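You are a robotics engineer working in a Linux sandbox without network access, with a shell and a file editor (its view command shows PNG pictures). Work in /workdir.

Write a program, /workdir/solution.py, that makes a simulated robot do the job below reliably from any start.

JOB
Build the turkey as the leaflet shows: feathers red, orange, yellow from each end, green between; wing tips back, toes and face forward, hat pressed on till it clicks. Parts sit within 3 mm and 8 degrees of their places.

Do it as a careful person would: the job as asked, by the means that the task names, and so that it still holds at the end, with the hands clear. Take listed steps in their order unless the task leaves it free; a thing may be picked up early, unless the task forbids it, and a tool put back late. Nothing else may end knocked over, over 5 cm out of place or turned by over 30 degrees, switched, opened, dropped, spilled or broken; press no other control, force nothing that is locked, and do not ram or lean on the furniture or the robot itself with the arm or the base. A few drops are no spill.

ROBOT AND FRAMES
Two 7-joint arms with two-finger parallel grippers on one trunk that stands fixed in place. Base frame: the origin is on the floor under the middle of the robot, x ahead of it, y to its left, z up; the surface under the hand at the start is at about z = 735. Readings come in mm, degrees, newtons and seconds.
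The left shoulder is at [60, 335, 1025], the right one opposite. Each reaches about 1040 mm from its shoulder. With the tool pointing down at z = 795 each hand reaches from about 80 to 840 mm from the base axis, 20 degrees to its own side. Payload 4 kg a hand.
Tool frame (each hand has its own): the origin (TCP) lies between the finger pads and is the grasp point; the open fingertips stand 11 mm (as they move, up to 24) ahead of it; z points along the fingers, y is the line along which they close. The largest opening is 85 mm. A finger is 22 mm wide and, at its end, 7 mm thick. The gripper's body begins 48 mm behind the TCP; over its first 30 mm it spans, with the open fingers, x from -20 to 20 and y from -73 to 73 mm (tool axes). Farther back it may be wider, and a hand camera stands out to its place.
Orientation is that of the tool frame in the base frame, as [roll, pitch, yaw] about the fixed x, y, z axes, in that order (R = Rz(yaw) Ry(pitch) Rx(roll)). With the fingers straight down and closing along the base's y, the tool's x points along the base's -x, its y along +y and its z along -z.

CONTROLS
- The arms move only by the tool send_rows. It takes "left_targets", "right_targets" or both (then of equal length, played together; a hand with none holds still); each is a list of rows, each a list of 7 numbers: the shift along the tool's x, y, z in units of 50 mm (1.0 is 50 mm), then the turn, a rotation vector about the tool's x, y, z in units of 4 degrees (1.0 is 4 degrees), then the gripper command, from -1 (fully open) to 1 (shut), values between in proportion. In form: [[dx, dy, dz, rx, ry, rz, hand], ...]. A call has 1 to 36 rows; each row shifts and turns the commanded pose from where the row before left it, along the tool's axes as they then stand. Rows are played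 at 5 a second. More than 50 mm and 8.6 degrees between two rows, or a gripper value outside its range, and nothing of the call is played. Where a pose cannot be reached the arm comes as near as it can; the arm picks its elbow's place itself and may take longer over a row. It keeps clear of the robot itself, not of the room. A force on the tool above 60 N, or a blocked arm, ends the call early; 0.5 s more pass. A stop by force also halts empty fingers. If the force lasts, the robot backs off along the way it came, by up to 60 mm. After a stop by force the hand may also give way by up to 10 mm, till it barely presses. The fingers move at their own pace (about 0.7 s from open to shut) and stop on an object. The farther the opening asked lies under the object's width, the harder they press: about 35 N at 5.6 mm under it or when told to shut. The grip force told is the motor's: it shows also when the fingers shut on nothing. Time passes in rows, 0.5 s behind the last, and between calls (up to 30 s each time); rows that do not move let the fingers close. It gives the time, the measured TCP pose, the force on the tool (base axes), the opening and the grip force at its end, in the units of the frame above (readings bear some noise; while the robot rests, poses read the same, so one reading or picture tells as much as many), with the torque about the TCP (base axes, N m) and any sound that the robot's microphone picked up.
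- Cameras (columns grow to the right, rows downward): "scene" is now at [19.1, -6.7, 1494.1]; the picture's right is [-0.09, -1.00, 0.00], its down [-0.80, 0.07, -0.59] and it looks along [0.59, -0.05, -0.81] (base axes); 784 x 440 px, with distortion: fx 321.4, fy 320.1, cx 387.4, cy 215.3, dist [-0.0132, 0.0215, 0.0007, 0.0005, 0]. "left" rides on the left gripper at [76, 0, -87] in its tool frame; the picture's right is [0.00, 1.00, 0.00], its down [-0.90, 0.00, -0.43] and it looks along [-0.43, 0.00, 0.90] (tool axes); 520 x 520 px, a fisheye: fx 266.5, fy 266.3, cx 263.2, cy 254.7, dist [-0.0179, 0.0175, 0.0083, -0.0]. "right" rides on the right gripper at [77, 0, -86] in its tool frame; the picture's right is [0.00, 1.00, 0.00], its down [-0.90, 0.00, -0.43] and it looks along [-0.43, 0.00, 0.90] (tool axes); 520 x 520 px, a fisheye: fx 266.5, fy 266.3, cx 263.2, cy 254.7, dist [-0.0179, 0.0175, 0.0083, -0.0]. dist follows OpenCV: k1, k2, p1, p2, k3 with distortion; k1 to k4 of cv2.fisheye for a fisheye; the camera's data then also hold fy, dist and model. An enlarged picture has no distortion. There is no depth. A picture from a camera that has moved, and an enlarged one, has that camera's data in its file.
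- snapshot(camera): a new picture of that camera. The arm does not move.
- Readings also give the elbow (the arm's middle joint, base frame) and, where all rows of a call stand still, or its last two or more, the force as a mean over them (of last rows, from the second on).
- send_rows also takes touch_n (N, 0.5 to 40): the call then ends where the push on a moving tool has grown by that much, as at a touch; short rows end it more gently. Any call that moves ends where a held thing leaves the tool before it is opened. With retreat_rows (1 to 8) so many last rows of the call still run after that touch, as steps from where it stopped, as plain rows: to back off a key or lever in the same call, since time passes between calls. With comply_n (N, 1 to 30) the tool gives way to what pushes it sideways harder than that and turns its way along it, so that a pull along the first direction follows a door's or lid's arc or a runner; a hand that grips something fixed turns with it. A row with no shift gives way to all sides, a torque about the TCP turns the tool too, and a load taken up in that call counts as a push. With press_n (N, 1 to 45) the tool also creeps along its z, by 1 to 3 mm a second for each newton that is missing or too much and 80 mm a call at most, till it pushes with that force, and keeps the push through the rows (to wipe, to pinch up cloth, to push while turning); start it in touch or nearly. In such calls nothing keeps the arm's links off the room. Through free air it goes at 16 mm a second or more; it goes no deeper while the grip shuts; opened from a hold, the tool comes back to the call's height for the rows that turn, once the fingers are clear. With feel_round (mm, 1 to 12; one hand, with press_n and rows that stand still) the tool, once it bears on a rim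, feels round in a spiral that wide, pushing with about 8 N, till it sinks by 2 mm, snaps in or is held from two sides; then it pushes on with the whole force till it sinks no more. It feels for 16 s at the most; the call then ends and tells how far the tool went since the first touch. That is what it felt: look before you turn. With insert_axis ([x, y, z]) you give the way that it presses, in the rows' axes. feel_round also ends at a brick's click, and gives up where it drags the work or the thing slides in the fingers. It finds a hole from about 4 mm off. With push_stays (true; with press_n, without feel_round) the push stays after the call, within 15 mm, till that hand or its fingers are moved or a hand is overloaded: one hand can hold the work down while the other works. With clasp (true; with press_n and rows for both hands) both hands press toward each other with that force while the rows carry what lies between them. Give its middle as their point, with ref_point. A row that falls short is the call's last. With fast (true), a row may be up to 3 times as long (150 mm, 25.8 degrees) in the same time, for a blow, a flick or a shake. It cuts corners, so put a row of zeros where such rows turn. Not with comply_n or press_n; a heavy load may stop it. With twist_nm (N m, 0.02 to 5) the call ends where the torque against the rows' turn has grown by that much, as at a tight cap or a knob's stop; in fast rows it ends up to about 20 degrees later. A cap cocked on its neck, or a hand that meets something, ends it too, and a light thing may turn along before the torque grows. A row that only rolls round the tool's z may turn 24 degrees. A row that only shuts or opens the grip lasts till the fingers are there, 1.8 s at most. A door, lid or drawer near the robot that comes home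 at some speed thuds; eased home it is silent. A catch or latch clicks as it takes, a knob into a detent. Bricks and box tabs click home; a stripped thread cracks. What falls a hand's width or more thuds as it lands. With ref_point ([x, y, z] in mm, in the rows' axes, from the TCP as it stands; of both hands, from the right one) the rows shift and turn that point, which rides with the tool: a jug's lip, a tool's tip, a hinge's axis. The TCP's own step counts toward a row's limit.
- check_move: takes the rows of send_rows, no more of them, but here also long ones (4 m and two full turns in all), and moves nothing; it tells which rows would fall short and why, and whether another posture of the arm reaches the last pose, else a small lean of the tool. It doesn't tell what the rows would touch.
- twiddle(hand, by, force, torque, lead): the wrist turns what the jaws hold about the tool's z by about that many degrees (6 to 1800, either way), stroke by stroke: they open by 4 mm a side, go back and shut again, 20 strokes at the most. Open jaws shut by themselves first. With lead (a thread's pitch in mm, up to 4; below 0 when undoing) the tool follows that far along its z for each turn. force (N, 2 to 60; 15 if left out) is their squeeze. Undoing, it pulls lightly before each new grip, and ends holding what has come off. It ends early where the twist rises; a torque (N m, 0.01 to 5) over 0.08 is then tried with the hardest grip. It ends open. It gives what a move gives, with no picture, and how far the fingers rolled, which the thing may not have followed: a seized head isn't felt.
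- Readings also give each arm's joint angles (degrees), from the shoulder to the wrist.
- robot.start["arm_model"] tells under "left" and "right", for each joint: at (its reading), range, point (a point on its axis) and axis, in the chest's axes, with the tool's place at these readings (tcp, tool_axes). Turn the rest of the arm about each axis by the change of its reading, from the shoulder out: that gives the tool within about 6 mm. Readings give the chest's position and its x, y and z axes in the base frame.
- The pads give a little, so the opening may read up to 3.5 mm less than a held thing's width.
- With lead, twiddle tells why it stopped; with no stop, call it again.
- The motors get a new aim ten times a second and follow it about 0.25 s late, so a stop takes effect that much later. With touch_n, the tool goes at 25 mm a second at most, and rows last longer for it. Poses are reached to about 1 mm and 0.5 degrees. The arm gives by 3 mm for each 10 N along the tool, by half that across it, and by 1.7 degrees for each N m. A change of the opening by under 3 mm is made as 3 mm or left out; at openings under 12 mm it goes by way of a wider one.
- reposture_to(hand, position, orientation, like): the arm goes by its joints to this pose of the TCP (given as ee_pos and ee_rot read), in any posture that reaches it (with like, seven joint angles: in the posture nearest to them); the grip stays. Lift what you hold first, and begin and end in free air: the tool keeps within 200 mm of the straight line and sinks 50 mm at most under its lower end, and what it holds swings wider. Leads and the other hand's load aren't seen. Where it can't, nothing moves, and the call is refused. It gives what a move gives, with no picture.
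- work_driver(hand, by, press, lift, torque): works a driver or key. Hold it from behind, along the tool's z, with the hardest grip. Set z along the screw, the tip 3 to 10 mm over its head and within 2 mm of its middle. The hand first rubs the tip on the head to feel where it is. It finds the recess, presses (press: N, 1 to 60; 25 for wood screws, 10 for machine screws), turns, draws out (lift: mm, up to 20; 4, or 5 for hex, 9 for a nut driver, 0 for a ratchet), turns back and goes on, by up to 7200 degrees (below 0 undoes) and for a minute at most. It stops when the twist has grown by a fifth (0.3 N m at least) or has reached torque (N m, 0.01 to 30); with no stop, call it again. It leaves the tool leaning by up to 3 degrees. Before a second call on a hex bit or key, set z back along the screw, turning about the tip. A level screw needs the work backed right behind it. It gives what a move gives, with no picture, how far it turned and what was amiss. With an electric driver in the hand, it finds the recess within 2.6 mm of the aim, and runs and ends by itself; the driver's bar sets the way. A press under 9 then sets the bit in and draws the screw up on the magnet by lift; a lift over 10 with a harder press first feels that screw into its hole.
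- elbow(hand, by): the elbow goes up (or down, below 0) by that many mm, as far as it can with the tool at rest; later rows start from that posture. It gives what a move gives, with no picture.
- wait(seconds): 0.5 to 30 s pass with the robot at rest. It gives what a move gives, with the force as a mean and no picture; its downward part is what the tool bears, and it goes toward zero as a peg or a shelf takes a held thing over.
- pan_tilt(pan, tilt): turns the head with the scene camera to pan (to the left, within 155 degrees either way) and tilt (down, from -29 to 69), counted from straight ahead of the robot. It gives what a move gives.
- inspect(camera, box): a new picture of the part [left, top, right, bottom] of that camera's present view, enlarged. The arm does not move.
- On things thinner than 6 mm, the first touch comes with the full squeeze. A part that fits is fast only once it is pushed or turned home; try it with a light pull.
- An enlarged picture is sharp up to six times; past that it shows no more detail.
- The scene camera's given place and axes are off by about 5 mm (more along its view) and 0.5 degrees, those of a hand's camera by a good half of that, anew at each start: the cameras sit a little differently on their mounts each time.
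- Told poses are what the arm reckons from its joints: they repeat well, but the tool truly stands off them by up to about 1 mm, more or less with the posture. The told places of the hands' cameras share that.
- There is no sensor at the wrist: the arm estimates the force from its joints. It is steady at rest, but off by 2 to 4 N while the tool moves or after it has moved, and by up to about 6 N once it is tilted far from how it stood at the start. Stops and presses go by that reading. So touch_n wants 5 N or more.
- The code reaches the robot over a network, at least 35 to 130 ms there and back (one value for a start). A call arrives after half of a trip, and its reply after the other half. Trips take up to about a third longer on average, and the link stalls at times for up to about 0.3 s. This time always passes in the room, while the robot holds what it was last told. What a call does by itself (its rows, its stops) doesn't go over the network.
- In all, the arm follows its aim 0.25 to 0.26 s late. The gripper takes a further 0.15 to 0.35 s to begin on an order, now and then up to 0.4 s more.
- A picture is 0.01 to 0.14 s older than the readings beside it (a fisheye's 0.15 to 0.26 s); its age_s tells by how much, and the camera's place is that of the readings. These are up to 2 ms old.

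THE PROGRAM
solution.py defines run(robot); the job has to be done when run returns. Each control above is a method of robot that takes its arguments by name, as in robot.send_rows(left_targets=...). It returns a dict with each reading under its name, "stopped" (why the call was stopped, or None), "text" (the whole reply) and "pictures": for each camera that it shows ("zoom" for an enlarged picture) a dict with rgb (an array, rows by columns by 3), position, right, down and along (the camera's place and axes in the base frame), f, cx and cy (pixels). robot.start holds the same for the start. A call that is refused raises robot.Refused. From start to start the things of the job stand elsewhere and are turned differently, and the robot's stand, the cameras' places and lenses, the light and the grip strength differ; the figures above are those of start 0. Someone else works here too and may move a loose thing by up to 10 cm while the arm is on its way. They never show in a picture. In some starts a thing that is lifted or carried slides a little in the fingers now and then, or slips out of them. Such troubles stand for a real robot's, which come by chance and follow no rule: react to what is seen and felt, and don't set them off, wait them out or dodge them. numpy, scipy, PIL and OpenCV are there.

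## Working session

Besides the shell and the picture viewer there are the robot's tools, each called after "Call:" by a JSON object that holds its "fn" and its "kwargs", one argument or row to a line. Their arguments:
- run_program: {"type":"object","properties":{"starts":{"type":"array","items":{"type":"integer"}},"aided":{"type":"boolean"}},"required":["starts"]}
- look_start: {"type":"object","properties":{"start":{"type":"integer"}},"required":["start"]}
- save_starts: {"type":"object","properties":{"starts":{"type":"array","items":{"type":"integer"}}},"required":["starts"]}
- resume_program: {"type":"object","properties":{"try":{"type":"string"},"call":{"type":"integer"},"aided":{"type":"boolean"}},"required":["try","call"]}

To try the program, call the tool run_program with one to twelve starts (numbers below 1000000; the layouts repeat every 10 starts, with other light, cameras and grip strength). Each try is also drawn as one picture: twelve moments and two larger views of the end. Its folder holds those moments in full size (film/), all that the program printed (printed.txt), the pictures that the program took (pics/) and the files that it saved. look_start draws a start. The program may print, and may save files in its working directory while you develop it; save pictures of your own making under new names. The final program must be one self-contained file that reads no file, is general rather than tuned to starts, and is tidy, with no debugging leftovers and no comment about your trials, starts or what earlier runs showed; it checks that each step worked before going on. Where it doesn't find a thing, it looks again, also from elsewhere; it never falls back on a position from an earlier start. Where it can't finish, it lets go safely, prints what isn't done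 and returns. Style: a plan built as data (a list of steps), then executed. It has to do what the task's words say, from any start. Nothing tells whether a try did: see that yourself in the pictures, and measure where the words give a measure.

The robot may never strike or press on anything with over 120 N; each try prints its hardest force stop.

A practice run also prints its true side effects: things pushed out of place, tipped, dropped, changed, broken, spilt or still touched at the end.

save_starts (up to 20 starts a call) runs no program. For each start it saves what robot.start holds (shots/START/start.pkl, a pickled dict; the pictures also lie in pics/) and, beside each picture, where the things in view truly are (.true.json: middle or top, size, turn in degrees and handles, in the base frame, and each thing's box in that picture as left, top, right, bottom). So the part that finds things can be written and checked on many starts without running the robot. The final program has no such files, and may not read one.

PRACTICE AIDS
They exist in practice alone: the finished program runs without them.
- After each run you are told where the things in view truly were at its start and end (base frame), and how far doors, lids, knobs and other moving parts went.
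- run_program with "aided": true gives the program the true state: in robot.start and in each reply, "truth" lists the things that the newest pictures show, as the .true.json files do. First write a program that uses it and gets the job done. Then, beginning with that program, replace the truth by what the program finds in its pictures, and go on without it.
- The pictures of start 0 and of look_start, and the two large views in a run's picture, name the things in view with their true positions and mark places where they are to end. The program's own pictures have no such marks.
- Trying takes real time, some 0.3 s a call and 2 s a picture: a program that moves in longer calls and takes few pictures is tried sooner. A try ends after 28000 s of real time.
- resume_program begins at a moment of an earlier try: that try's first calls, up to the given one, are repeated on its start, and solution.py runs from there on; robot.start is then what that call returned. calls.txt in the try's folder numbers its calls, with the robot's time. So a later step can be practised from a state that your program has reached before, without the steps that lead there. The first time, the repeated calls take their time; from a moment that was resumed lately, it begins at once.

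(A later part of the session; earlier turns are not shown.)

```bash
cd /workdir && cat src/e_arm.py src/f_planning.py
```

```text
# ----------------------------------------------------------------------------- the arms

DOWN = np.diag([-1.0, 1.0, -1.0, 1.0])
ROW_SHIFT, ROW_TURN, ROWS_PER_CALL, FULL_WIDTH = 50.0, 4.0, 36, 85.0


class Setback(Exception):
    """Something did not go as planned."""


class Missing(Exception):
    """A part can't be found, so the work can't go on."""


class Blocked(Setback):
    """There is no free way for an arm."""


class Cornered(Setback):
    """An arm's joints have come to the ends of their ranges."""


class Lost(Setback):
    """A part is no longer where it was thought to be."""

    def __init__(self, part, what):
        super().__init__(f"the {part.kind.name} {what}")
        self.part = part


def tool_pose(position, azimuth, lean=(0.0, 0.0)):
    """The tool pointing down, turned about the vertical, then leant by a level rotation vector."""
    return shift(*position) @ turn(*lean) @ turn(z=azimuth) @ DOWN


def azimuth_and_lean(pose):
    axis = np.cross(-UP, pose[:3, 2])
    lean = unit(axis) * math.degrees(math.atan2(norm(axis), -pose[2, 2]))
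    return heading(turn(*-lean) @ pose @ DOWN), lean[:2]


def fingertip(width):
    """How far the fingertips stand ahead of the TCP at this opening."""
    return math.sqrt(57.1 ** 2 - (width / 2 - 5.5) ** 2) - 32.9


@functools.cache
def gripper_boxes(width):
    """Boxes that hold the gripper and the wrist, as low and high corners in the tool frame; pads first."""
    tip, inner = fingertip(width), width / 2
    finger = np.array([[(-11, inner, tip - 37.5), (11, inner + 7, tip)],
                       [(-8, inner + 7, tip - 38), (8, inner + 13.5, tip - 6)],
                       [(-14, inner + 1, tip - 48), (14, inner + 14.5, tip - 38)],
                       [(-14, inner + 14, tip - 62), (14, inner + 33, tip - 41.5)],
                       [(-19.5, min(inner + 1, 30), -100), (19.5, max(inner + 15, 22), tip - 46)],
                       [(-15, 20, -100), (15, min(inner + 52, 74), tip - 58)]])
    fixed = [[(-20, -42, -100), (20, 42, -48)], [(30, -15, -118), (100, 15, -82)], [(35, -46, -172), (73, 46, -138)],
             [(-46, -46, -360), (46, 46, -170)], [(-53, -17, -121), (-31, 17, -83.5)],
             *([(-x, -y, -170), (x, y, -96)] for x, y in ((39, 20), (33, 33), (20, 39)))]
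    fingers = np.stack([finger, np.sort(finger * (1, -1, 1), 1)], 1).reshape(-1, 2, 3)
    return np.concatenate([fingers, fixed])


@functools.cache
def gripper_kinds(width):
    """The finger pads, modelled closely enough to be matched, their holders, and the rest of the hand."""
    tip = fingertip(width)
    outline = mirrored([(10.9, tip - 37.2), (10.9, tip - 5), (10.2, tip - 2.5), (8.4, tip - 0.7), (5.9, tip)])
    pads = [moved(slab(outline, 6.5, "black"), shift(y=side * (width + 6.5) / 2)) for side in (-1, 1)]
    pads += [moved(patch(rectangle(33.2, 5.2, 20.6 - tip, side * (width + 7.8) / 2), 10.9, "steel"), turn(y=90))
             for side in (-1, 1)]
    holders = [box(low, high, "black") for low, high in gripper_boxes(width)[2:4]]
    rest = [box(low, high, "any") for low, high in gripper_boxes(width)[4:]]
    return Kind("pads", Mesh(pads), "steel"), Kind("holders", Mesh(holders), "black"), Kind("hand", Mesh(rest), "any")


@functools.cache
def limb_kind(length):
    return Kind("limb", Mesh([lathe([(50, -30), (50, length + 30)], "any", 8)]), "any")


def limb(start, end):
    pose = shift(*start)
    pose[:3, :3] = Rotation.align_vectors([end - start], [Z])[0].as_matrix()
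    return Thing(limb_kind(round(norm(end - start), -1)), pose)


@dataclass
class Load:
    """A part in the jaws: its pose in the tool frame, the width held, and by what angle it may sit askew."""
    part: Thing
    grip: np.ndarray
    width: float
    skew: float


class Arm:
    """One arm with its gripper and camera."""

    def __init__(self, link, side):
        self.link, self.side = link, side
        self.outward = 1.0 if side == "left" else -1.0
        model = link.reply["arm_model"][side]
        joints = np.array(model["point"]) + link.reply["chest position"]
        self.shoulder = np.r_[joints[0, :2], joints[1, 2]]
        self.upper, self.fore = norm(joints[3] - self.shoulder), norm(joints[5] - joints[3])
        self.hand = norm(np.subtract(model["tcp"], model["point"][5]))
        self.opening, self.load = FULL_WIDTH, None
        self.park = tool_pose((290.0, 540.0 * self.outward, 1040.0), 110.0 * self.outward)

    @property
    def pose(self):
        pose = shift(*self.link.reply[f"{self.side}_ee_pos"])
        pose[:3, :3] = Rotation.from_euler("xyz", self.link.reply[f"{self.side}_ee_rot"], degrees=True).as_matrix()
        return pose

    @property
    def width(self):
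        return self.link.reply[f"{self.side}_width"]

    @property
    def force(self):
        return np.array(self.link.reply[f"{self.side}_contact_force"])

    @property
    def parked(self):
        return norm(difference(self.pose, self.park)) < 20

    @property
    def gripper(self):
        """The gripper, as things that hide others or are in their way."""
        return [Thing(kind, self.pose) for kind in gripper_kinds(round(2 * max(self.width, 0)) / 2)]

    @property
    def shape(self):
        """The whole arm, as things that hide others."""
        elbow = np.array(self.link.reply[f"{self.side}_elbow"])
        return [limb(self.shoulder, elbow), limb(elbow, self.wrist(self.pose))] + self.gripper

    @property
    def flipped(self):
        """Whether the wrist is bent the other way than the planning takes it to be."""
        return self.link.reply[f"{self.side}_joint angles"][5] < 0

    def wrist(self, poses):
        return poses[..., :3, 3] - self.hand * poses[..., :3, 2]

    def posture(self, poses):
        """Reach from shoulder to wrist, bend of the wrist and roll of the last joint, elbow up and out."""
        along, span = poses[..., :3, 2], self.wrist(poses) - self.shoulder
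        reach, ahead = norm(span), unit(span)
        upward = unit(UP - ahead * ahead[..., 2:])
        aside = 0.96 * upward + 0.28 * self.outward * np.cross(upward, ahead)
        base = (reach ** 2 + self.upper ** 2 - self.fore ** 2) / (2 * reach)
        height = np.sqrt(np.maximum(self.upper ** 2 - base ** 2, 0))
        forearm = unit(span - ahead * base[..., None] - aside * height[..., None])
        hinge = np.cross(along, forearm)
        roll = np.arctan2((hinge * poses[..., :3, 0]).sum(-1), (hinge * poses[..., :3, 1]).sum(-1))
        return reach, np.degrees(np.arccos(np.clip((forearm * along).sum(-1), -1, 1))), np.degrees(roll)

    def slack(self, poses):
        """How far the arm is from the ends of its range, in degrees or the like; below 0 is out of reach."""
        reach, bend, roll = self.posture(poses)
        forward = self.wrist(poses)[..., 0] - self.shoulder[0]
        return np.min([(718 - reach) / 3, (reach - 290) / 3, (forward - 180) / 3,
                       bend - 20, 108 - bend, 162 - abs(roll)], 0)

    def forearm_room(self, pose, points):
        """The space between the points and the forearm, with the elbow as low as it may hang."""
        wrist = self.wrist(pose)
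        along, offsets = unit(self.shoulder + 80 * UP - wrist), points[points[:, 2] > wrist[2] - 90] - wrist
        return norm(offsets - np.outer((offsets @ along).clip(0, self.fore), along)).min(initial=np.inf) - 48

    def course(self, start, end):
        """Two poses as position, azimuth and lean, the azimuth running the way that the last joint can go."""
        (azimuth, lean), (last_azimuth, last_lean) = azimuth_and_lean(start), azimuth_and_lean(end)
        unroll = self.posture(start)[2] - self.posture(end)[2]
        spin = unroll + wrap(last_azimuth - azimuth - unroll)
        return np.r_[start[:3, 3], azimuth, lean], np.r_[end[:3, 3], azimuth + spin, last_lean]

    def glide(self, start, end, pace=1.0):
        """The poses of the rows from start to end, gathering and losing speed gently."""
        first, last = self.course(start, end)
        effort, speeds = max(norm((last - first)[:3]) / 45, norm((last - first)[3:]) / 7.5) / pace, [0.35]
        while sum(speeds) < effort:
            speeds = [min(0.35 * (1 + min(k, len(speeds) - k)), 1.0) for k in range(len(speeds) + 1)]
        return [tool_pose(row[:3], row[3], row[4:]) for row in first + np.outer(np.cumsum(speeds) / sum(speeds), last - first)]

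    def play(self, poses, **options):
        """Sends the rows that lead through these poses; returns why they were cut short, if they were."""
        scale = [ROW_SHIFT] * 3 + [ROW_TURN] * 3
        grip = 1 - 2 * float(np.clip(self.opening, 0, FULL_WIDTH)) / FULL_WIDTH
        rows = [[*(difference(a, b) / scale).tolist(), grip] for a, b in zip([self.pose] + poses, poses)]
        for first in range(0, len(rows), ROWS_PER_CALL):
            self.link.call("send_rows", **{f"{self.side}_targets": rows[first:first + ROWS_PER_CALL]}, **options)
            if self.link.reply["stopped"]:
                break
        stopped = self.link.reply["stopped"]
        if self.load:
            self.load.part.pose = self.pose @ self.load.grip
            if stopped and "left the tool" in stopped or self.width < self.load.width - 4:
                self.link.call("wait", seconds=1)
                self.check_hold()
        return stopped

    def check_hold(self):
        """Tells from the jaws' width whether the part has gone, or hangs in them by some thinner bit of it."""
        part = self.load.part
        if self.width < 2:
            self.load = None
            raise Lost(part, "slipped out of the fingers")
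        if self.width < self.load.width - 4:
            self.load.width = self.width
            raise Setback(f"the {part.kind.name} has twisted in the fingers")

    def move(self, *goals, pace=1.0, **options):
        """Glides through the goals. After a push the arm's aim is off, so it may need a second go at the last."""
        for stations in (goals, goals[-1:]):
            poses = [self.pose]
            for goal in stations:
                poses += self.glide(poses[-1], goal, pace) + [goal]
            stopped = self.play(poses[1:] + [goals[-1]] * 2, **options)
            if norm(difference(self.pose, goals[-1])) < 2.5:
                return
            if stopped or norm(self.force) > 14:
                raise Setback(f"the {self.side} arm met something")
        if norm(difference(self.pose, goals[-1])) > 5:
            raise Cornered(f"the {self.side} arm fell short")

    def open_to(self, width):
        self.opening = width
        self.play([self.pose] * 2)


class Link:
    """The robot, its latest readings, and the number of clicks that it has heard."""

    def __init__(self, robot):
        self.robot, self.reply, self.clicks = robot, dict(robot.start), 0

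    def call(self, control, **arguments):
        try:
            self.reply.update(getattr(self.robot, control)(**arguments))
        except self.robot.Refused as reason:
            raise Setback(f"{control} was refused: {reason}") from reason
        self.clicks += bool(re.search(r"heard:.*(snap|click)", self.reply["text"]))
        return self.reply


# ----------------------------------------------------------------------------- choosing grips and routes

TABLE, HOVER, LIFT, STANDOFF = 735.0, 75.0, 25.0, 14.0
WIDE_BERTH, STOP_TOLL, STRIDE = 22.0, 3.0, np.array([1, 1, 1, 2, 2, 2])
PICK_GAPE, RELEASE_GAPE = 14.0, 6.0
LEAST_ROOM = np.array([0.9] * 4 + [1.5] * 8 + [3.0] * 4 + [0.8] + [1.5] * 3)


def room(points, pose, boxes, heed=30.0):
    """The distance from each box, placed at the pose, to the nearest of the points, up to heed."""
    back = inverse(pose).astype(np.float32)
    local, low, high = back[:3, :3] @ points.T + back[:3, 3:], *boxes.transpose(1, 2, 0).astype(np.float32)
    near = local[:, None, ((local > low.min(1)[:, None] - heed) & (local < high.max(1)[:, None] + heed)).all(0)]
    outside = np.maximum(np.maximum(low[..., None] - near, near - high[..., None]), 0)
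    return np.sqrt((outside * outside).sum(0).min(1, initial=heed ** 2))


def height(poses, boxes):
    """How far the lowest corner of each box is above the table."""
    return np.minimum(poses[..., None, 2, :3] * boxes[:, 0], poses[..., None, 2, :3] * boxes[:, 1]).sum(-1) \
        + poses[..., None, 2, 3] - TABLE


def clouds(things):
    return np.concatenate([thing.cloud for thing in things] + [np.zeros((0, 3))]).astype(np.float32)


@dataclass
class Holds:
    """Ways to hold a part: the tool's pose in the part's frame, the jaws' width, and a cost."""
    tools: np.ndarray
    widths: np.ndarray
    costs: np.ndarray


@functools.cache
def holds_of(kind, with_spares=False):
    found = []
    for pinch in kind.pinches + [replace(spare, cost=spare.cost + 1.5) for spare in kind.spares if with_spares]:
        ahead = X if pinch.axis[2] else -Z
        jaws = shift(*pinch.centre)
        jaws[:3, :3] = np.c_[np.cross(pinch.axis, ahead), pinch.axis, ahead]
        for angle, flip, offset, (rank, bite) in itertools.product(pinch.angles, (0, 180), pinch.offsets,
                                                                   enumerate(pinch.bites)):
            tool = jaws @ turn(y=angle) @ turn(z=flip) @ shift(offset, 0, bite - fingertip(pinch.width))
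            if room(kind.cloud, tool, gripper_boxes(pinch.width + 1), 1).min() > 0.2:
                found.append((tool, pinch.width, pinch.cost + 0.6 * rank + 0.3 * abs(offset)))
    return Holds(*(np.array(column) for column in zip(*found)))


class Place:
    """Where a part lies or is to lie, among other things.

    The part comes and goes by the shift way_out; the jaws come and go along their own axis, by gape wider than it.
    """

    def __init__(self, kind, pose, way_out, gape, things):
        self.kind, self.pose, self.way_out, self.gape = kind, pose, way_out, gape
        self.around = clouds(thing for thing in things if norm(thing.middle - pose[:3, 3]) < 300 + thing.kind.mesh.radius)
        self.all, self.things = np.r_[self.around, clouds([Thing(kind, pose)])], things

    def slack(self, arm, tools):
        return np.min([arm.slack(poses) for poses in (tools, shift(*self.way_out) @ tools, tools @ shift(z=-HOVER))], 0)

    def spare(self, arm, tool, width, opening, least):
        """The room round each box of the gripper, as a multiple of what it needs; stops at one under least."""
        if arm.wrist(tool)[2] < TABLE + 260 and arm.forearm_room(tool, clouds(self.things)) < 8 * least:
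            return 0 * LEAST_ROOM
        stations = [(self.all, tool @ shift(z=-back), opening) for back in (0, 10, 22, 36, 54, HOVER)]
        stations += [(self.around, shift(*self.way_out * share) @ tool, width) for share in (0, 0.15, 0.3, 0.6, 1)]
        spare = np.full(len(LEAST_ROOM), np.inf)
        for points, pose, jaws in stations:
            spare = np.minimum(spare, room(points, pose, gripper_boxes(jaws), 16) / LEAST_ROOM)
            if spare.min() < least:
                break
        return spare

    def admits(self, arm, tool, width, opening, least):
        return (self.slack(arm, tool) > -4 and (height(tool, gripper_boxes(width)) > least * LEAST_ROOM).all()
                and self.spare(arm, tool, width, opening, least).min() >= least)


@dataclass
class Grasp:
    """An arm's tool at a pose where the part, at grip in its frame, lies between jaws that shut from opening to width."""
    arm: Arm
    tool: np.ndarray
    grip: np.ndarray
    width: float
    opening: float
    cost: float


class Berth:
    """The tool poses with which an arm can take a part from a place, or put it there, and what each costs.

    With rocks, the jaws may come askew by these angles and straighten the part as they shut.
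    Whether a pose clears the things around is only worked out once that pose is wanted.
    """

    def __init__(self, arm, place, holds, front=(0, 0, 0), rocks=(0,)):
        self.arm, self.place, self.holds, self.rocks = arm, place, holds, rocks
        rockings = np.array([shift(z=12) @ turn(rock) @ shift(z=-12) for rock in rocks])
        tools = place.pose @ np.array(place.kind.twins)[:, None] @ holds.tools[:, None, None] @ rockings
        self.tools = tools.reshape(len(tools), -1, 4, 4)
        self.costs = np.full(self.tools.shape[:2], np.inf)
        self.checked = np.zeros(self.costs.shape, bool)
        leans = np.degrees(np.arccos(np.clip(-self.tools[..., 2, 2], -1, 1)))
        for width in set(holds.widths):
            index = np.nonzero((leans < 65) & (holds.widths == width)[:, None])
            tools = self.tools[index]
            slack = place.slack(arm, tools)
            fits = (slack > 0) & (height(tools, gripper_boxes(width)) > 1.4 * LEAST_ROOM).all(1)
            costs = (leans[index] / 35) ** 2 + 2 * np.exp(-slack.clip(0) / 8) + 4 * np.maximum(-tools[:, :3, 0] @ front, 0)
            self.costs[index] = np.where(fits, costs + abs(np.array(rocks))[index[1] % len(rocks)] / 2, np.inf)

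    def opening(self, hold, option):
        askew = abs(self.rocks[option % len(self.rocks)])
        return min(self.holds.widths[hold] + self.place.gape + 0.8 * askew, FULL_WIDTH)

    def settled(self, hold):
        """Whether the cheapest pose of this hold has been checked; if not, it is checked now."""
        option = self.costs[hold].argmin()
        if self.checked[hold, option]:
            return True
        spare = self.place.spare(self.arm, self.tools[hold, option], self.holds.widths[hold], self.opening(hold, option), 1)
        self.checked[hold, option] = True
        self.costs[hold, option] += np.inf if spare.min() < 1 else (np.maximum(1 - spare / 4, 0) ** 2).sum()
        return False

    def grasp(self, hold):
        holds, option = self.holds, self.costs[hold].argmin()
        return Grasp(self.arm, self.tools[hold, option], inverse(holds.tools[hold]), holds.widths[hold],
                     self.opening(hold, option), holds.costs[hold] / 2 + self.costs[hold, option])


def cheapest_holds(berths, limit):
    """The holds that suit all the berths at a cost under the limit, cheapest first, and no two alike."""
    holds = berths[0].holds
    totals = holds.costs + sum(berth.costs.min(1) for berth in berths)
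    while totals.min() < limit:
        hold = totals.argmin()
        if all(berth.settled(hold) for berth in berths):
            yield hold
            unlike = abs(holds.tools - holds.tools[hold])
            totals[(unlike[:, :3, 3].max(1) < 9) & (unlike[:, :3, :3].max((1, 2)) < 0.2)] = np.inf
        else:
            totals[hold] = holds.costs[hold] + sum(berth.costs[hold].min() for berth in berths)


def best_hold(*berths, limit=16):
    return next(cheapest_holds(berths, limit), None)


def best_carry(source, target, limit):
    """The two grasps of the cheapest carry from one berth to another, or None."""
    hold = best_hold(target, source, limit=limit)
    return None if hold is None else [source.grasp(hold), target.grasp(hold)]


def cost_of(grasps):
    return sum(grasp.cost for grasp in grasps)


def hands_clear(give, take, relative, least):
    """Whether the taker can come in, and the giver go, with the taker's tool at that pose to the giver's."""
    for (still, moving), pose in (((give, take), relative), ((take, give), inverse(relative))):
        points = clouds(Thing(kind, np.eye(4)) for kind in gripper_kinds(still.width))
        boxes = gripper_boxes(min(moving.width + PICK_GAPE, FULL_WIDTH))
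        if any(room(points, pose @ shift(z=-back), boxes, 6).min() < least for back in (0, 15, 35, HOVER)):
            return False
    return True


def meeting(give, take, relative, spot, things):
    """Poses for both tools, as low over the spot as may be, with each arm on its own side; or None."""
    frame, points = shift(*relative[:3, 3] / 2), clouds(things)
    up, across = -unit(Z + relative[:3, 2]), unit(Z - relative[:3, 2])
    frame[:3, :3] = np.c_[across, np.cross(up, across), up]
    turns = np.array([turn(z=yaw - 90 * give.arm.outward) @ turn(x, y)
                      for yaw in range(-60, 61, 15) for x in range(-45, 46, 15) for y in (-20, 0, 20)])
    for level in range(850, 1010, 30):
        givers = shift(*spot, level) @ turns @ inverse(frame)
        pairs = (give, givers), (take, givers @ relative)
        slack = np.min([grasp.arm.slack(tools @ shift(z=-back)) for grasp, tools in pairs for back in (0, HOVER)], 0)
        slack = np.minimum(slack, 100 * np.min([-tools[:, 2, 2] - 0.3 for _, tools in pairs], 0))
        for best in np.argsort(-slack)[:6]:
            hands = [(tools[best], gripper_boxes(FULL_WIDTH)) for _, tools in pairs]
            if slack[best] > 6 and all(min(room(points, *hand).min(), height(*hand).min()) > 28 for hand in hands):
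                return [replace(grasp, tool=tools[best], cost=0.0) for grasp, tools in pairs]
    return None


def best_handover(source, target, spot, things):
    """The four grasps that take a part from one arm's berth to the other's by way of a meeting in the air, or None."""
    gives, takes = ([berth.grasp(hold) for hold in itertools.islice(cheapest_holds([berth], 9), count)]
                    for berth, count in ((source, 40), (target, 10)))
    for give, take in sorted(itertools.product(gives, takes), key=cost_of):
        for twin in source.place.kind.twins[::math.ceil(len(source.place.kind.twins) / 8)]:
            relative = give.grip @ twin @ inverse(take.grip)
            if -0.6 < relative[2, 2] < 0.4 and hands_clear(give, take, relative, 5):
                if in_the_air := meeting(give, take, relative, spot, things):
                    return [give, *in_the_air, take]
    return None


def within_reach(arm, pose):
    """The pose, drawn in toward the shoulder if the arm is too short for it."""
    for _ in range(40):
        if arm.posture(pose)[0] < 712:
            break
        pose = shift(*5 * unit((arm.shoulder - pose[:3, 3])[:2])) @ pose
    return pose


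class Pilot:
    """Finds the way to a goal for an arm, and what it holds, among the things on the mat.

    A load is kept low and away from the mat's edges, so that it does not fall far if it slips.
    """

    def __init__(self, arm, goal, things, mat):
        self.arm, self.start, self.goal, self.points, self.mat = arm, arm.pose, goal, clouds(things), mat
        self.bodies = [(np.eye(4), gripper_boxes(round(max(arm.width, arm.opening))))]
        if arm.load:
            mesh = arm.load.part.kind.mesh
            self.bodies.append((arm.load.grip, np.array([[mesh.middle - mesh.size / 2, mesh.middle + mesh.size / 2]])))
        self.leeway = min(arm.slack(self.start), arm.slack(goal), 0) - 3

    def headroom(self, poses):
        return np.min([height(poses @ offset, boxes).min(-1) for offset, boxes in self.bodies], 0)

    def space(self, pose):
        return min(self.headroom(pose), self.arm.forearm_room(pose, self.points),
                   *(room(self.points, pose @ offset, boxes).min() for offset, boxes in self.bodies))

    def hazard(self, poses):
        """What it costs to move by a mm at each of these poses."""
        fall, inside = self.headroom(poses).clip(0), inside_by(self.mat, poses[:, :3, 3])
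        return 0.03 + bool(self.arm.load) * (fall / 1300 + 0.4 * np.exp(-inside.clip(0) / (15 + 0.8 * fall)))

    def toll(self, first, last):
        """What a straight leg costs. Only the first and the last leg may be tight, and hardly tighter than their ends."""
        poses = np.array([first] + self.arm.glide(first, last, 0.35))
        tight = min([self.space(end) for end in (first, last) if end is self.start or end is self.goal], default=np.inf)
        least, spaces = min(0.6 * tight, tight - 0.3, 8.0) if np.isfinite(tight) else WIDE_BERTH - 4, []
        if self.arm.slack(poses).min() < self.leeway:
            return np.inf
        for pose in poses:
            spaces.append(self.space(pose))
            if spaces[-1] < least:
                return np.inf
        rates = self.hazard(poses) + 0.03 * np.maximum(WIDE_BERTH - np.array(spaces), 0)
        way = np.subtract(*self.arm.course(first, last))
        return STOP_TOLL + norm(way * STRIDE) * rates.mean()

    def waypoints(self):
        """Free poses straight out from both ends, and on a grid, turned more like the goal the nearer they are to it."""
        first, last = self.arm.course(self.start, self.goal)
        poses = [pose for end in (self.start, self.goal) for out in (25, 55, 90, 140, 200)
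                 for pose in (shift(z=out) @ end, end @ shift(z=-out))]
        low, high = np.minimum(first, last)[:2] - 200, np.maximum(first, last)[:2] + 200
        for spot in itertools.product(*map(np.arange, low, high, (70, 70))):
            done, left = norm(first[:2] - spot) + 1, max(norm(last[:2] - spot) - 120, 0)
            azimuth, *lean = (first + (last - first) * done / (done + left))[3:]
            pose = tool_pose((*spot, TABLE), azimuth, lean)
            poses += [shift(z=level - self.headroom(pose)) @ pose for level in (26, 58, 100, 150, 200, 250, 310)]
        slacks = self.arm.slack(np.array(poses))
        return [pose for pose, slack in zip(poses, slacks) if slack > self.leeway and self.space(pose) > WIDE_BERTH]

    def cheapest(self, waypoints, longest):
        """The waypoints on the cheapest way by legs up to so long. A leg is only checked once a way would use it."""
        poses, checked = [self.start, self.goal, *waypoints], set()
        rates, spots = self.hazard(np.array(poses)), np.array([self.arm.course(self.start, pose)[1] for pose in poses])
        apart = cdist(spots[:, :3], spots[:, :3])
        apart[:2] /= 1.5
        tolls = STOP_TOLL + cdist(spots * STRIDE, spots * STRIDE) * (rates + rates[:, None]) / 2
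        tolls = csr_matrix(np.triu(tolls * (apart < longest), 1))
        while True:
            path, before = [1], dijkstra(tolls, directed=False, indices=0, return_predecessors=True)[1]
            while path[0] > 0:
                path.insert(0, before[path[0]])
            legs = [leg for leg in map(tuple, map(sorted, zip(path, path[1:]))) if leg not in checked]
            if path[0] < 0:
                raise Blocked(f"there is no free way for the {self.arm.side} arm")
            if not legs:
                return [poses[index] for index in path[1:-1]]
            for a, b in legs:
                tolls[a, b] = self.toll(poses[a], poses[b])
            checked.update(legs)

    def route(self):
        """The stations on the way, ending with the goal."""
        near = norm(difference(self.start, self.goal)) < 40
        if self.toll(self.start, self.goal) < (np.inf if near else STOP_TOLL + 0.04 * norm((self.goal - self.start)[:3, 3])):
            return [self.goal]
        return self.cheapest(self.cheapest(self.waypoints(), 120), np.inf) + [self.goal]
```

```bash
cd /workdir && cat src/g_leaflet.py src/h_eyes.py src/i_bench.py
```

```text
# ----------------------------------------------------------------------------- the leaflet, as data


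@dataclass(eq=False)
class Step:
    """A part goes to its seat on the host, the last depth mm of the way along the direction push.

    It is let go drop mm early and then settles by the nudge sag; it can be pushed on round the mouth of its hole.
    Once the part named under is on, it can't be taken off again. Steps of one picture of the leaflet go in any order.
    """
    picture: int
    name: str
    kind: Kind
    host: str = None
    seat: np.ndarray = None
    depth: float = 0.0
    push: tuple = (0, 0, -1)
    drop: float = 0.0
    sag: tuple = (0,) * 6
    mouth: tuple = None
    under: str = None
    clicks: bool = False

    def play(self, along, about):
        """The spread of a part on its peg or in its hole: so many mm along it and degrees about it, and little else."""
        return np.r_[np.maximum(along * np.abs(self.push), 0.6), np.maximum(about * np.abs(self.push), 1.5)]


SIDES = (("right", -1), ("left", 1))
PLAN = [
    Step(1, "log slice", LOG),
    Step(2, "tail block", BLOCK, "log slice", shift(0, SLOT_Y, LOG_TOP - SLOT_DEPTH), SLOT_DEPTH),
    *(Step(3, f"feather {index + 1}", FEATHERS[FEATHER_COLOURS[index]], "tail block",
           socket(index) @ shift(z=FAN_RADIUS - SOCKET_DEPTH), SOCKET_DEPTH) for index in (0, 6, 1, 5, 2, 4, 3)),
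    *(Step(4, f"{name} foot", FOOT, "log slice", shift(side * PEG_X, PEG_Y, LOG_TOP), 44, drop=6, under=f"{name} bead")
      for name, side in SIDES),
    *(Step(5, f"{name} bead", BEAD, "log slice", shift(side * PEG_X, PEG_Y, LOG_TOP + 10), 34, under="body")
      for name, side in SIDES),
    Step(6, "body", BODY, "log slice", shift(0, PEG_Y, LOG_TOP + 28), 16),
    *(Step(7, f"{name} wing", WING, "body", shift(side * 35, 0, 12), 15, (-side, 0, 0),
           sag=(0, -1.9, 0, -6, 0, 0), mouth=(6 * side, 0, 18)) for name, side in SIDES),
    Step(8, "collar", COLLAR, "body", shift(z=56), 22, under="head"),
    Step(9, "head", HEAD, "body", shift(z=64), 14),
    Step(10, "hat", HAT, "head", shift(z=51), 9, clicks=True),
]


# ----------------------------------------------------------------------------- the cameras

CORNERS = np.array(list(itertools.product((-1, 1), repeat=3)))


def view_of(picture):
    pose = shift(*picture["position"])
    pose[:3, :3] = Rotation.from_matrix(np.c_[picture["right"], picture["down"], picture["along"]]).as_matrix()
    return View(tone_of(picture["rgb"]), pose, picture["f"], np.array([picture["cx"], picture["cy"]]))


class Camera:
    """The camera on an arm or on the head; fix is how far it has been found to sit off its told pose."""

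    def __init__(self, link, name, arm=None):
        self.link, self.name, self.arm = link, name, arm
        self.plain = view_of(link.reply["pictures"][name])
        self.mount = inverse(self.carrier) @ self.plain.pose
        self.fix = np.eye(4)
        self.spread = (2.5, 2.5, 5, 0.3, 0.3, 0.3) if arm else (5, 5, 10, 0.5, 0.5, 0.5)

    @property
    def carrier(self):
        return self.arm.pose if self.arm else np.eye(4)

    def frame(self, points):
        """The box of the plain picture in which these points show."""
        local = apply(inverse(self.carrier @ self.mount @ self.fix), points)
        angles = np.arctan2(norm(local[:, :2]), local[:, 2])
        pixels = unit(local[:, :2]) * (angles if self.arm else np.tan(angles))[:, None] * self.plain.f + self.plain.centre
        size = np.array(self.plain.tones.shape[1::-1])
        border = 40 if self.arm else 0
        low = np.clip(pixels.min(0), border, size - border - 60)
        return np.r_[low, np.clip(pixels.max(0), low + 60, size - border)]

    def enlarge(self, box):
        view = view_of(self.link.call("inspect", camera=self.name, box=[int(n) for n in box])["pictures"]["zoom"])
        return replace(view, pose=view.pose @ self.fix, spread=self.spread)

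    def look(self, point, radius):
        """An enlarged view of a ball in the room."""
        axes = (self.carrier @ self.mount)[:3, :2].T
        return self.enlarge(self.frame(point + radius * np.r_[axes, -axes]))

    def adopt(self, view, spread):
        """Takes a fitted view's pose as the camera's true one."""
        self.fix, self.spread = inverse(self.carrier @ self.mount) @ view.pose, spread

    def panorama(self, points, f=1100.0):
        """One sharp view of all the points, joined from four enlargements."""
        low, high = self.frame(points).reshape(2, 2)
        starts = [low + 0.46 * (high - low) * corner for corner in itertools.product((0, 1), repeat=2)]
        tiles = [self.enlarge(np.r_[start, start + 0.54 * (high - low)]) for start in starts]
        centre = f * np.max([tile.centre / tile.f for tile in tiles], 0)
        size = centre + f * np.max([(tile.tones.shape[1::-1] - tile.centre) / tile.f for tile in tiles], 0)
        sums = np.zeros((int(size[1]), int(size[0]), 4), np.float32)
        for tile in tiles:
            feathering = np.outer(*(np.minimum(np.arange(n), np.arange(n)[::-1]).clip(0, 40) for n in tile.tones.shape[:2]))
            layer = cv2.warpAffine(np.dstack([tile.tones, feathering.astype(np.float32)]),
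                                   np.c_[np.eye(2) * f / tile.f, centre - tile.centre * f / tile.f], sums.shape[1::-1])
            both = (layer[..., 3] > 0) & (sums[..., 3] > 0)
            if both.any():
                layer[..., :3] += np.median(sums[both, :3] / sums[both, 3:] - layer[both, :3], 0)
            sums += np.dstack([layer[..., :3] * layer[..., 3:], layer[..., 3]])
        tones = np.where(sums[..., 3:] > 0, sums[..., :3] / np.maximum(sums[..., 3:], 1e-6), 4).astype(np.float32)
        return View(tones, tiles[0].pose, f, centre, self.spread)

    def calibrate(self):
        """Finds how the camera sits on the hand from the look of the open finger pads."""
        pads, holders, _ = (Thing(kind, self.arm.pose) for kind in gripper_kinds(self.arm.width))
        view = self.enlarge(self.frame(apply(pads.pose, pads.kind.mesh.middle + CORNERS * (20, 58, 24))))
        fit([view], [Play([pads], pads.pose, (0.01,) * 6)], [pads, holders], (10, 5, 2.5, 1.2))
        confirmed = support(pads, [view], [pads, holders]) > 0.4
        if confirmed:
            self.adopt(view, (0.4, 0.4, 0.6, 0.2, 0.2, 0.2))
        return confirmed

    def vantages(self, focus, points, things, elevation, distance):
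        """Tool poses from which this hand's camera sees many of the points, each with its bearing; best first."""
        arm, around, found = self.arm, clouds(things), []
        hand = gripper_boxes(FULL_WIDTH)
        for bearing, roll in itertools.product(range(0, 360, 20), range(0, 360, 30)):
            outward = apply(turn(z=bearing) @ turn(y=-elevation), X)
            tool = turn(z=bearing) @ turn(y=min(max(70 - elevation, 0), 45)) @ turn(z=roll) @ DOWN
            eye = focus + distance * outward
            tool = shift(*eye - apply(tool, self.mount[:3, 3])) @ tool
            sight = -outward @ tool[:3, :3]
            if sight @ self.mount[:3, 2] < 0.88 or sight[0] < -0.4 or arm.slack(tool) < 3:
                continue
            if min(room(around, tool, hand).min(), height(tool, hand).min()) > 25:
                seen = trace(eye, unit(points - eye), things)[0] > norm(points - eye) - 1
                found.append((seen.mean() - 0.2 * math.exp(-arm.slack(tool) / 15), bearing, tool))
        return [vantage[1:] for vantage in sorted(found, key=lambda vantage: -vantage[0])]


def hue_of(feather, view, scene):
    """Where a feather's colour lies on the way from red over orange and yellow to green."""
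    pixels = view.project(feather.cloud)
    own = pixels[cast(view, pixels, scene)[1] == scene.index(feather)]
    _, red, yellow = np.median(view.read(own if len(own) else pixels), 0)
    return math.atan2(yellow, red)
# ----------------------------------------------------------------------------- what is where

GLIMPSED, SEEN, SURE = 0.12, 0.25, 0.4
KIT = [step.kind for step in PLAN]
SEARCH_ORDER = [LOG, BLOCK, BODY, HEAD, HAT, FOOT, BEAD, WING, COLLAR, *FEATHERS.values()]


def yaws_of(kind, rest, step=12):
    """Turns about the vertical that cover all the looks of a part that lies this way up."""
    return np.arange(0, 360 / sum((rest @ twin)[2] @ rest[2] > 0.999 for twin in kind.twins), step)


def upright_poses(kind, spot):
    return [standing(kind, np.eye(4), yaw, spot, TABLE) for yaw in yaws_of(kind, np.eye(4))]


class Bench:
    """What is known of the table: the mat, the leaflet, the rack, the loose parts and the built ones."""

    def __init__(self, plain):
        self.mat = mat_outline(plain, TABLE)
        poses = [standing(LEAFLET, np.eye(4), yaw, self.mat.mean(0) + (180, 0), TABLE) for yaw in range(-110, -69, 4)]
        _, self.leaflet = recognise(LEAFLET, [plain], poses, [], 280)
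        self.rack, self.loose, self.built, self.clicked = [], [], {}, set()
        self.site, self.last_loss = None, np.r_[self.mat.mean(0), TABLE]

    @property
    def things(self):
        return [self.leaflet] + self.rack[:1] + self.loose + self.turkey

    @property
    def turkey(self):
        return list(self.built.values())

    def without(self, *parts):
        return [thing for thing in self.things if thing not in parts]

    def missing(self, kind):
        return KIT.count(kind) - sum(thing.kind is kind for thing in self.things)

    def forget(self, part):
        self.last_loss = part.middle
        self.rack, self.loose = ([thing for thing in things if thing is not part] for things in (self.rack, self.loose))

    # --- finding things

    def on_mat(self, points):
        return inside_by(self.mat, points) > 8

    def any_poses(self, kind, spot):
        """All the ways a part could lie at a spot: on the table, or on the log or the rack if they are there."""
        floors = [TABLE] + [TABLE + top for thing in self.things for base, top in ((LOG, LOG_TOP), (RACK, RACK_TOP))
                            if thing.kind is base and norm(thing.cloud[:, :2] - spot[:2]).min() < 15]
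        return [standing(kind, rest, yaw, spot, floor)
                for floor in floors for rest, _ in kind.rests for yaw in yaws_of(kind, rest)]

    def homes(self, kind, things):
        """The seats and slots into which a part may have fallen, if none of the things is in them."""
        poses = [self.seat_of(step) for step in PLAN if step.kind is kind and step.host in self.built]
        if kind in FEATHERS.values():
            poses += [rack.pose @ shift(x, y, RACK_FLOOR) for rack in self.rack[:1] for x, y in RACK_SLOTS]
        return [pose for pose in poses if all(norm(thing.pose[:3, 3] - pose[:3, 3]) > 4 for thing in things)]

    def possible(self, part, things):
        """Whether a part could lie like this: resting with nothing reaching into it, or on a peg or in a hole."""
        planes = ConvexHull(part.kind.mesh.vertices).equations
        depth = (apply(inverse(part.pose), clouds(things)) @ planes[:, :3].T + planes[:, 3]).max(1)
        rests = abs(part.cloud[:, 2].min() - TABLE) < 4 or depth.min() < 3
        return bool(rests and (depth < -2.5).sum() < 6 or self.step_under(part)
                    or any(norm(home[:3, 3] - part.pose[:3, 3]) < 6 for home in self.homes(part.kind, things)))

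    def matches(self, guess, views, arm):
        """The rated ways in which a part may lie near a guess: leaning like it, at rest, or in a seat or slot."""
        kind, things = guess.kind, self.without(guess)
        homes = [pose for pose in self.homes(kind, things) if norm(Thing(kind, pose).middle - guess.middle) < 35]
        found = [recognise(kind, views, [guess.pose], things + arm, 15, may_lean=True),
                 *(recognise(kind, views, [pose], things + arm, 4) for pose in homes),
                 *(recognise(kind, views, self.any_poses(kind, guess.middle), things + arm, 30, 8, may_lean)
                   for may_lean in (False, True))]
        return [match for match in found if self.possible(match[1], things)]

    def best_of(self, matches, least):
        """The things that are rated high enough and are not yet known, best first."""
        chosen = []
        for rating, thing in sorted(matches, key=lambda match: -match[0]):
            twins = [other for other in self.things if other.kind is thing.kind]
            if rating > least and all(norm(thing.middle - other.middle) > 10 for other in chosen + twins):
                chosen.append(thing)
        return chosen

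    def standing_ones(self, kind, view, count):
        """The best matches for a part that stands upright anywhere on the mat."""
        spots = sightings(kind, view, self.things, TABLE, self.on_mat, count + 3)
        return self.best_of([recognise(kind, [view], upright_poses(kind, spot), self.things, 0.7 * kind.mesh.radius)
                             for spot in spots], SEEN)[:count]

    def guesses(self, kind, view, hand):
        """Whatever may be the part, lying in any way, best first."""
        scene = self.things + hand
        matches = [recognise(kind, [view], [pose], scene, 8) for pose in self.homes(kind, self.things)]
        for spot in sightings(kind, view, scene, TABLE, self.on_mat, 4, on_things=True):
            matches.append(recognise(kind, [view], self.any_poses(kind, spot), scene, 0.7 * kind.mesh.radius + 5))
        return self.best_of([match for match in matches if self.possible(match[1], self.things)], GLIMPSED)

    def find_rack(self, view):
        """Adds the rack and the feathers in it, told apart by their hues."""
        for full in self.standing_ones(FULL_RACK, view, 1):
            feathers = [Thing(FEATHERS["orange"], full.pose @ shift(x, y, RACK_FLOOR)) for x, y in RACK_SLOTS]
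            hues = [hue_of(feather, view, feathers) for feather in feathers]
            colours = sorted(FEATHER_COLOURS, key=list(FEATHERS).index)
            feathers = [Thing(FEATHERS[colour], feathers[index].pose) for index, colour in zip(np.argsort(hues), colours)]
            self.rack = [Thing(RACK, full.pose)] + feathers
            self.loose += feathers

    def search(self, view):
        """Adds the parts that stand in view and are not yet known."""
        for kind in SEARCH_ORDER:
            if kind is BLOCK and not self.rack:
                self.find_rack(view)
            if self.missing(kind) and kind not in FEATHERS.values():
                self.loose += self.standing_ones(kind, view, self.missing(kind))

    def review(self, view):
        """Follows whatever has been pushed or moved since it was last seen."""
        for group in filter(None, (self.turkey, self.rack)):
            whole, scene = joined(group), self.without(*group)
            rating, seen = recognise(whole.kind, [view], [whole.pose], scene, 15)
            if rating < SURE:
                rating, seen = recognise(whole.kind, [view], upright_poses(whole.kind, whole.middle), scene, 130)
            if rating > SEEN and max(gap(whole.kind, whole.pose, seen.pose)) > 6:
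                for thing in group:
                    thing.pose = seen.pose @ inverse(whole.pose) @ thing.pose
        for part in [part for part in self.loose if part not in self.rack and part.upright]:
            if recognise(part.kind, [view], [part.pose], self.without(part), 12)[0] < SEEN:
                self.loose.remove(part)
                self.loose += self.standing_ones(part.kind, view, 1) or [part]

    # --- the turkey

    def seat_of(self, step):
        return self.built[step.host].pose @ step.seat

    def misfit(self, part, step):
        """How far a part is short of its seat, how far beside it, and by what angle it is turned from it."""
        seat = self.seat_of(step) @ nudge(step.sag)
        off = difference(seat, part.kind.nearest(part.pose, seat))
        return -off[:3] @ step.push, norm(np.cross(off[:3], step.push)), norm(off[3:])

    def step_under(self, part):
        """The open step on whose peg or in whose hole a loose part sits, if any."""
        for step in PLAN:
            if step.kind is part.kind and step.host in self.built and step.name not in self.built:
                short, beside, _ = self.misfit(part, step)
                if beside < 6 and -12 < short < step.depth + 2:
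                    return step
        return None

    def way_out(self, part):
        """The shift that frees a loose part: off its peg or out of its hole if it is on one, else up."""
        if step := self.step_under(part):
            return self.seat_of(step)[:3, :3] @ step.push * (self.misfit(part, step)[0] - step.depth - STANDOFF)
        return UP * LIFT

    def carried_by(self, name):
        """A built part and all that sits on it."""
        return [self.built[name]] + [thing for step in PLAN if step.host == name and step.name in self.built
                                     for thing in self.carried_by(step.name)]

    def turkey_plays(self):
        """How the log may have slid, and each built part within its seat; the parts start out square in their seats."""
        plays = []
        for step in PLAN:
            if step.name in self.built:
                thing = self.built[step.name]
                if step.host:
                    thing.pose = self.seat_of(step) @ nudge(step.sag)
                spread = (0.4, 0.4, 0.3, 0.5, 0.7, 1.5) if step.host else (2, 2, 0.6, 0.15, 0.15, 2)
                plays.append(Play(self.carried_by(step.name), thing.pose, spread))
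        return plays

    # --- making room

    def in_the_way(self, site):
        """The things that the turkey would cover or hem in at this site."""
        def crowded(thing):
            x, y, _ = apply(inverse(site), thing.cloud).T
            return min(np.hypot(x, y).min() - 120, np.hypot(np.maximum(abs(x) - 125, 0), y - SLOT_Y).min() - 70) < 0
        return [thing for thing in self.things if thing.kind is not LOG and crowded(thing)]

    def choose_site(self):
        """Where to build: within easy reach of both arms, off the table's edge, with little in the way."""
        def site_at(x, y):
            return shift(x, y, TABLE) @ turn(z=math.degrees(math.atan2(y, x)) - 105)

        def cost(site):
            blocking = sum(1 if thing in self.loose else 20 for thing in self.in_the_way(site))
            tall = clouds(thing for thing in self.things if thing.kind in (RACK, BLOCK))
            tail = apply(site, [(x, SLOT_Y, 0) for x in (-125, 0, 125)])
            nearness = np.maximum(150 - norm(tall[:, None, :2] - tail[:, :2]).min(initial=150), 0) / 20
            brink = max(220 - inside_by(self.mat, site[:2, 3]), 0) / 40
            return blocking + nearness + brink ** 2 + (norm(site[:2, 3] - (440, -20)) / 90) ** 2

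        self.site = min((site_at(x, y) for x in range(390, 531, 20) for y in range(-110, 91, 20)), key=cost)

    def free_spot(self, part, arms):
        """An open spot on the mat, within easy reach of these arms and not far from the part."""
        spots = np.array(list(itertools.product(range(300, 760, 25), range(-650, 500, 25))), float)
        turkey = apply(self.site, [(x, SLOT_Y, 0) for x in range(-125, 126, 25)] + level(circle(84), 0))
        others = np.r_[clouds(self.without(part))[::5, :2], turkey[:, :2]]
        space = np.minimum(cKDTree(others).query(spots)[0], inside_by(self.mat, spots) - 50) - part.kind.mesh.radius
        reach = np.array([norm(spots - arm.shoulder[:2]) for arm in arms])
        cost = np.maximum(90 - space, 0) / 10 + np.maximum(reach.max(0) - 600, 0) / 15 + np.maximum(400 - reach.min(0), 0) / 15
        return spots[(cost + norm(spots - part.middle[:2]) / 300).argmin()]
```

```bash
cd /workdir && cat src/j_crew.py
```

```text
# ----------------------------------------------------------------------------- moving and looking

PARK_JOINTS = {"left": [-43, 2, -1, 106, 0, 72, 113], "right": [-49, 2, -6, 106, 0, 72, 113]}


class Crew:
    """The two arms and the three cameras, at work among the things on the table."""

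    def __init__(self, robot):
        self.link = Link(robot)
        self.arms = [Arm(self.link, side) for side in ("left", "right")]
        self.cameras = {arm: Camera(self.link, arm.side, arm) for arm in self.arms}
        self.head = self.bench = None

    # --- getting about

    def other(self, arm):
        return self.arms[1 - self.arms.index(arm)]

    def travel(self, arm, goal, alone=True):
        """Moves the arm, and what it holds, clear of everything to a pose; if alone, the other arm makes way first."""
        if alone:
            self.park(self.other(arm))
        things = (self.bench.without(arm.load.part) if arm.load else self.bench.things) + self.other(arm).gripper
        if arm.flipped and norm(difference(arm.pose, goal)) > 150:
            self.stow(arm)
        try:
            arm.move(*Pilot(arm, goal, things, self.bench.mat).route())
        except Cornered:
            self.stow(arm)
            arm.move(*Pilot(arm, goal, things, self.bench.mat).route())

    def park(self, *arms):
        for arm in arms:
            if not arm.parked:
                self.travel(arm, arm.park, alone=False)

    def stow(self, arm):
        """Lifts the hand over everything and swings the arm by its joints into the posture from which it works."""
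        if (rise := arm.park[2, 3] - arm.pose[2, 3]) > 20:
            arm.play(arm.glide(arm.pose, within_reach(arm, shift(z=rise) @ arm.pose), 0.7))
        angles = Rotation.from_matrix(arm.park[:3, :3]).as_euler("xyz", degrees=True)
        self.link.call("reposture_to", hand=arm.side, position=arm.park[:3, 3].tolist(), orientation=angles.tolist(),
                       like=PARK_JOINTS[arm.side])

    # --- taking stock

    def take_stock(self):
        """Finds the things on the table, finds out how the hands' cameras sit, and chooses where to build."""
        for arm in self.arms:
            self.stow(arm)
        self.link.call("pan_tilt", pan=-8, tilt=52)
        self.link.call("snapshot", camera="scene")
        self.head = Camera(self.link, "scene")
        self.bench = Bench(self.head.plain)
        self.bench.search(self.overview())
        for arm in self.arms:
            for x, y in ((330, 200), (400, 330), (380, 40)):
                self.travel(arm, tool_pose((x, y * arm.outward, 950), 30 * arm.outward))
                if self.cameras[arm].calibrate():
                    break
        self.find_missing()
        self.bench.choose_site()

    def find_missing(self):
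        for kind in SEARCH_ORDER:
            while self.bench.missing(kind) and self.seek(kind):
                pass

    def overview(self):
        self.park(*self.arms)
        return self.head.panorama(np.array(level(self.bench.mat, TABLE) + level(self.bench.mat, TABLE + 150)))

    def vantages(self, focus, points, elevation, distance):
        """The nearer arm that has a view of the points, and the poses from which it has; lower and farther if need be."""
        for lower, farther in ((0, 0), (15, 40), (25, 120), (30, 240)):
            for arm in sorted(self.arms, key=lambda arm: norm(focus - arm.shoulder)):
                if found := self.cameras[arm].vantages(focus, points, self.bench.things, max(elevation - lower, 30),
                                                       distance + farther):
                    return arm, found
        return None, []

    def look_from(self, arm, tool, focus, radius):
        arm.opening = FULL_WIDTH
        self.travel(arm, tool)
        return self.cameras[arm].look(focus, radius)

    def lookouts(self):
        """Views of the table and the hand that shows in them: from the head, then from above, patch by patch."""
        yield self.overview(), []
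        bench, loss = self.bench, np.r_[self.bench.last_loss[:2], TABLE]
        spots = np.array([(x, y, TABLE) for x in range(330, 1000, 190) for y in range(-660, 500, 190)], float)
        spots = sorted(spots[inside_by(bench.mat, spots) > -20], key=lambda spot: norm(spot - loss))
        for spot, elevation in [(loss, 80), (loss, 50)] + [(spot, 70) for spot in spots]:
            arm, vantages = self.vantages(spot, spot + level(circle(40, n=8) + circle(100, n=16), 25), elevation, 330)
            if vantages:
                yield self.look_from(arm, vantages[0][1], spot, 170), arm.gripper

    def examine(self, guess):
        """Looks closely at a supposed part from two sides; gives it as it truly lies, or None."""
        kind, bench = guess.kind, self.bench
        arm, vantages = self.vantages(guess.middle, guess.cloud[::len(kind.cloud) // 40], 60, 170 + kind.mesh.radius)
        if not vantages:
            return None
        aside = [vantage for vantage in vantages if abs(wrap(vantage[0] - vantages[0][0])) > 50]
        views = [self.look_from(arm, tool, guess.middle, kind.mesh.radius + 45) for _, tool in vantages[:1] + aside[:1]]
        return next(iter(bench.best_of(bench.matches(guess, views, []), SURE)), None)

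    def seek(self, kind):
        """Looks for a part everywhere, however it may lie; whether one was found."""
        bench, refuted = self.bench, []
        for view, hand in self.lookouts():
            if kind in FEATHERS.values() and not bench.rack:
                bench.find_rack(view)
                if bench.rack:
                    return True
                continue
            for guess in bench.guesses(kind, view, hand)[:2]:
                if all(norm(guess.middle - spot) > 20 for spot in refuted):
                    if part := self.examine(guess):
                        bench.loose.append(part)
                        return True
                    refuted.append(guess.middle)
        return False

    # --- looking closely

    def locate(self, arm, part):
        """Finds a part and its neighbours again with the hand that hovers over it."""
        bench, kind = self.bench, part.kind
        view, others = self.cameras[arm].look(part.middle, kind.mesh.radius + 70), bench.without(part) + arm.gripper
        if part in bench.rack:
            scene = others + [part]
            fit([view], [Play(bench.rack, shift(*part.middle), (8, 8, 0.1, 0.1, 0.1, 2))], scene, (20, 8, 3))
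            fit([view], [Play(bench.rack, shift(*part.middle), (1, 1, 0.1, 0.1, 0.1, 1)),
                         Play([part], part.pose, (0.3, 0.3, 0.2, 1, 1, 1))], scene, (3, 1.2))
            if support(bench.rack[0], [view], scene) < SEEN:
                raise Setback("the rack is not where it was seen")
            rating, seen = support(part, [view], scene), part
        elif part.upright and part.cloud[:, 2].min() < TABLE + 3:
            poses = upright_poses(kind, part.middle)
            poses = [pose for pose in poses if not kind.has_face or gap(kind, pose, part.pose)[1] < 90]
            rating, seen = recognise(kind, [view], poses, others, 30)
        else:
            views = [view, self.head.look(part.middle, kind.mesh.radius + 50)]
            rating, seen = max(bench.matches(part, views, arm.shape), key=lambda match: match[0], default=(0, part))
        if rating < (SEEN + SURE) / 2:
            raise Lost(part, "is not where it was seen")
        part.pose = kind.nearest(seen.pose, part.pose)
        for thing in bench.loose:
            if thing is not part and thing not in bench.rack and norm(thing.middle - part.middle) < 130:
                rating, seen = recognise(thing.kind, [view], [thing.pose], bench.without(thing) + arm.gripper, 20)
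                if rating > SURE:
                    thing.pose = seen.pose

    def tie_head(self, arm, part):
        """Finds how the head's camera sits, from a part whose place the hand's camera has just told."""
        view = self.head.look(part.middle, part.kind.mesh.radius + 25)
        scene = self.bench.things + arm.shape
        fit([view], [Play([part], part.pose, (0.01,) * 6)], scene, (25, 10, 4, 1.5))
        if support(part, [view], scene) > SURE:
            self.head.adopt(view, (1, 1, 2, 0.05, 0.05, 0.2))

    def views_of(self, arm, focus, radius=75):
        """Views of a point from this hand, from the head and from the other hand if it is out; and what is in them."""
        views, scene = [self.cameras[arm].look(focus, radius), self.head.look(focus, radius + 15)], self.bench.things
        other = self.other(arm)
        if not other.parked:
            views.append(replace(self.cameras[other].look(focus, radius), spread=(1.5, 1.5, 1.5, 0.3, 0.3, 0.3)))
            scene += other.shape
        return views, scene + arm.shape

    def fit_turkey(self, views, scene):
        """Follows the turkey as a whole, if it has slid a little."""
        turkey = self.bench.turkey
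        fit(views, [Play(turkey, turkey[0].pose, (6, 6, 0.3, 0.1, 0.1, 4))], scene, (14, 6))

    def measure(self, part, views, scene, frame, spread, widest, at_turkey):
        """Fits a part that is off by about spread, or at worst by widest; gives the share of its edges that show."""
        if at_turkey:
            self.fit_turkey(views, scene)
        else:
            views = steady(views)
        for _ in range(2):
            plays = self.bench.turkey_plays() if at_turkey else []
            fit(views, plays + [Play([part], frame, spread)], scene, (5, 2.5, 1.2))
            if not refit(part, views, scene, frame, widest):
                break
        return support(part, views, scene)

    def second_eye(self, arm, focus, reached):
        """Brings the other hand's camera to where it sees from the side what this arm does, up to the pose reached."""
        helper = self.other(arm)
        if helper.parked:
            points = clouds([arm.load.part] + self.bench.turkey)
            things = self.bench.things + arm.gripper + [Thing(thing.kind, reached) for thing in arm.gripper]
            for _, tool in self.cameras[helper].vantages(focus, points[norm(points - focus) < 24][::4], things, 25, 240):
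                apart = (helper.wrist(tool) - arm.wrist(arm.pose))[1] * helper.outward
                if apart > 130:
                    helper.opening = FULL_WIDTH
                    return self.travel(helper, tool, alone=False)
        return None

    def inspect(self):
        """Looks the turkey over from both sides. Gives the steps whose parts are amiss, with the parts still in sight."""
        bench, views, amiss = self.bench, [], {}
        log = bench.turkey[0].pose
        focus, front = apply(log, (0, 0, 90)), heading(log) - 90
        for arm in self.arms:
            vantages = self.cameras[arm].vantages(focus, np.array([focus]), bench.things[:1], 45, 330)
            if vantages:
                _, tool = min(vantages, key=lambda vantage: abs(wrap(vantage[0] - front + 35 * arm.outward)))
                views.append(replace(self.look_from(arm, tool, focus, 135), spread=(1, 1, 1, 0.25, 0.25, 0.25)))
        self.park(*self.arms)
        views.append(self.head.look(focus, 150))
        self.fit_turkey(views, bench.things)
        fit(views, bench.turkey_plays(), bench.things, (5, 2.5, 1.2))
        for step in PLAN[1:]:
            part = bench.built.get(step.name)
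            if part and evidence(part, views, bench.things)[1] > 60:
                if support(part, views, bench.things) < 0.55:
                    refit(part, views, bench.things, part.pose, step.play(5, 8))
                tell_apart(part, views, bench.things)
                short, beside, angle = bench.misfit(part, step)
                if support(part, views, bench.things) < SEEN:
                    amiss[step] = None
                elif math.hypot(short, beside) > 2.8 or angle > 7.5:
                    amiss[step] = part
        return amiss
```

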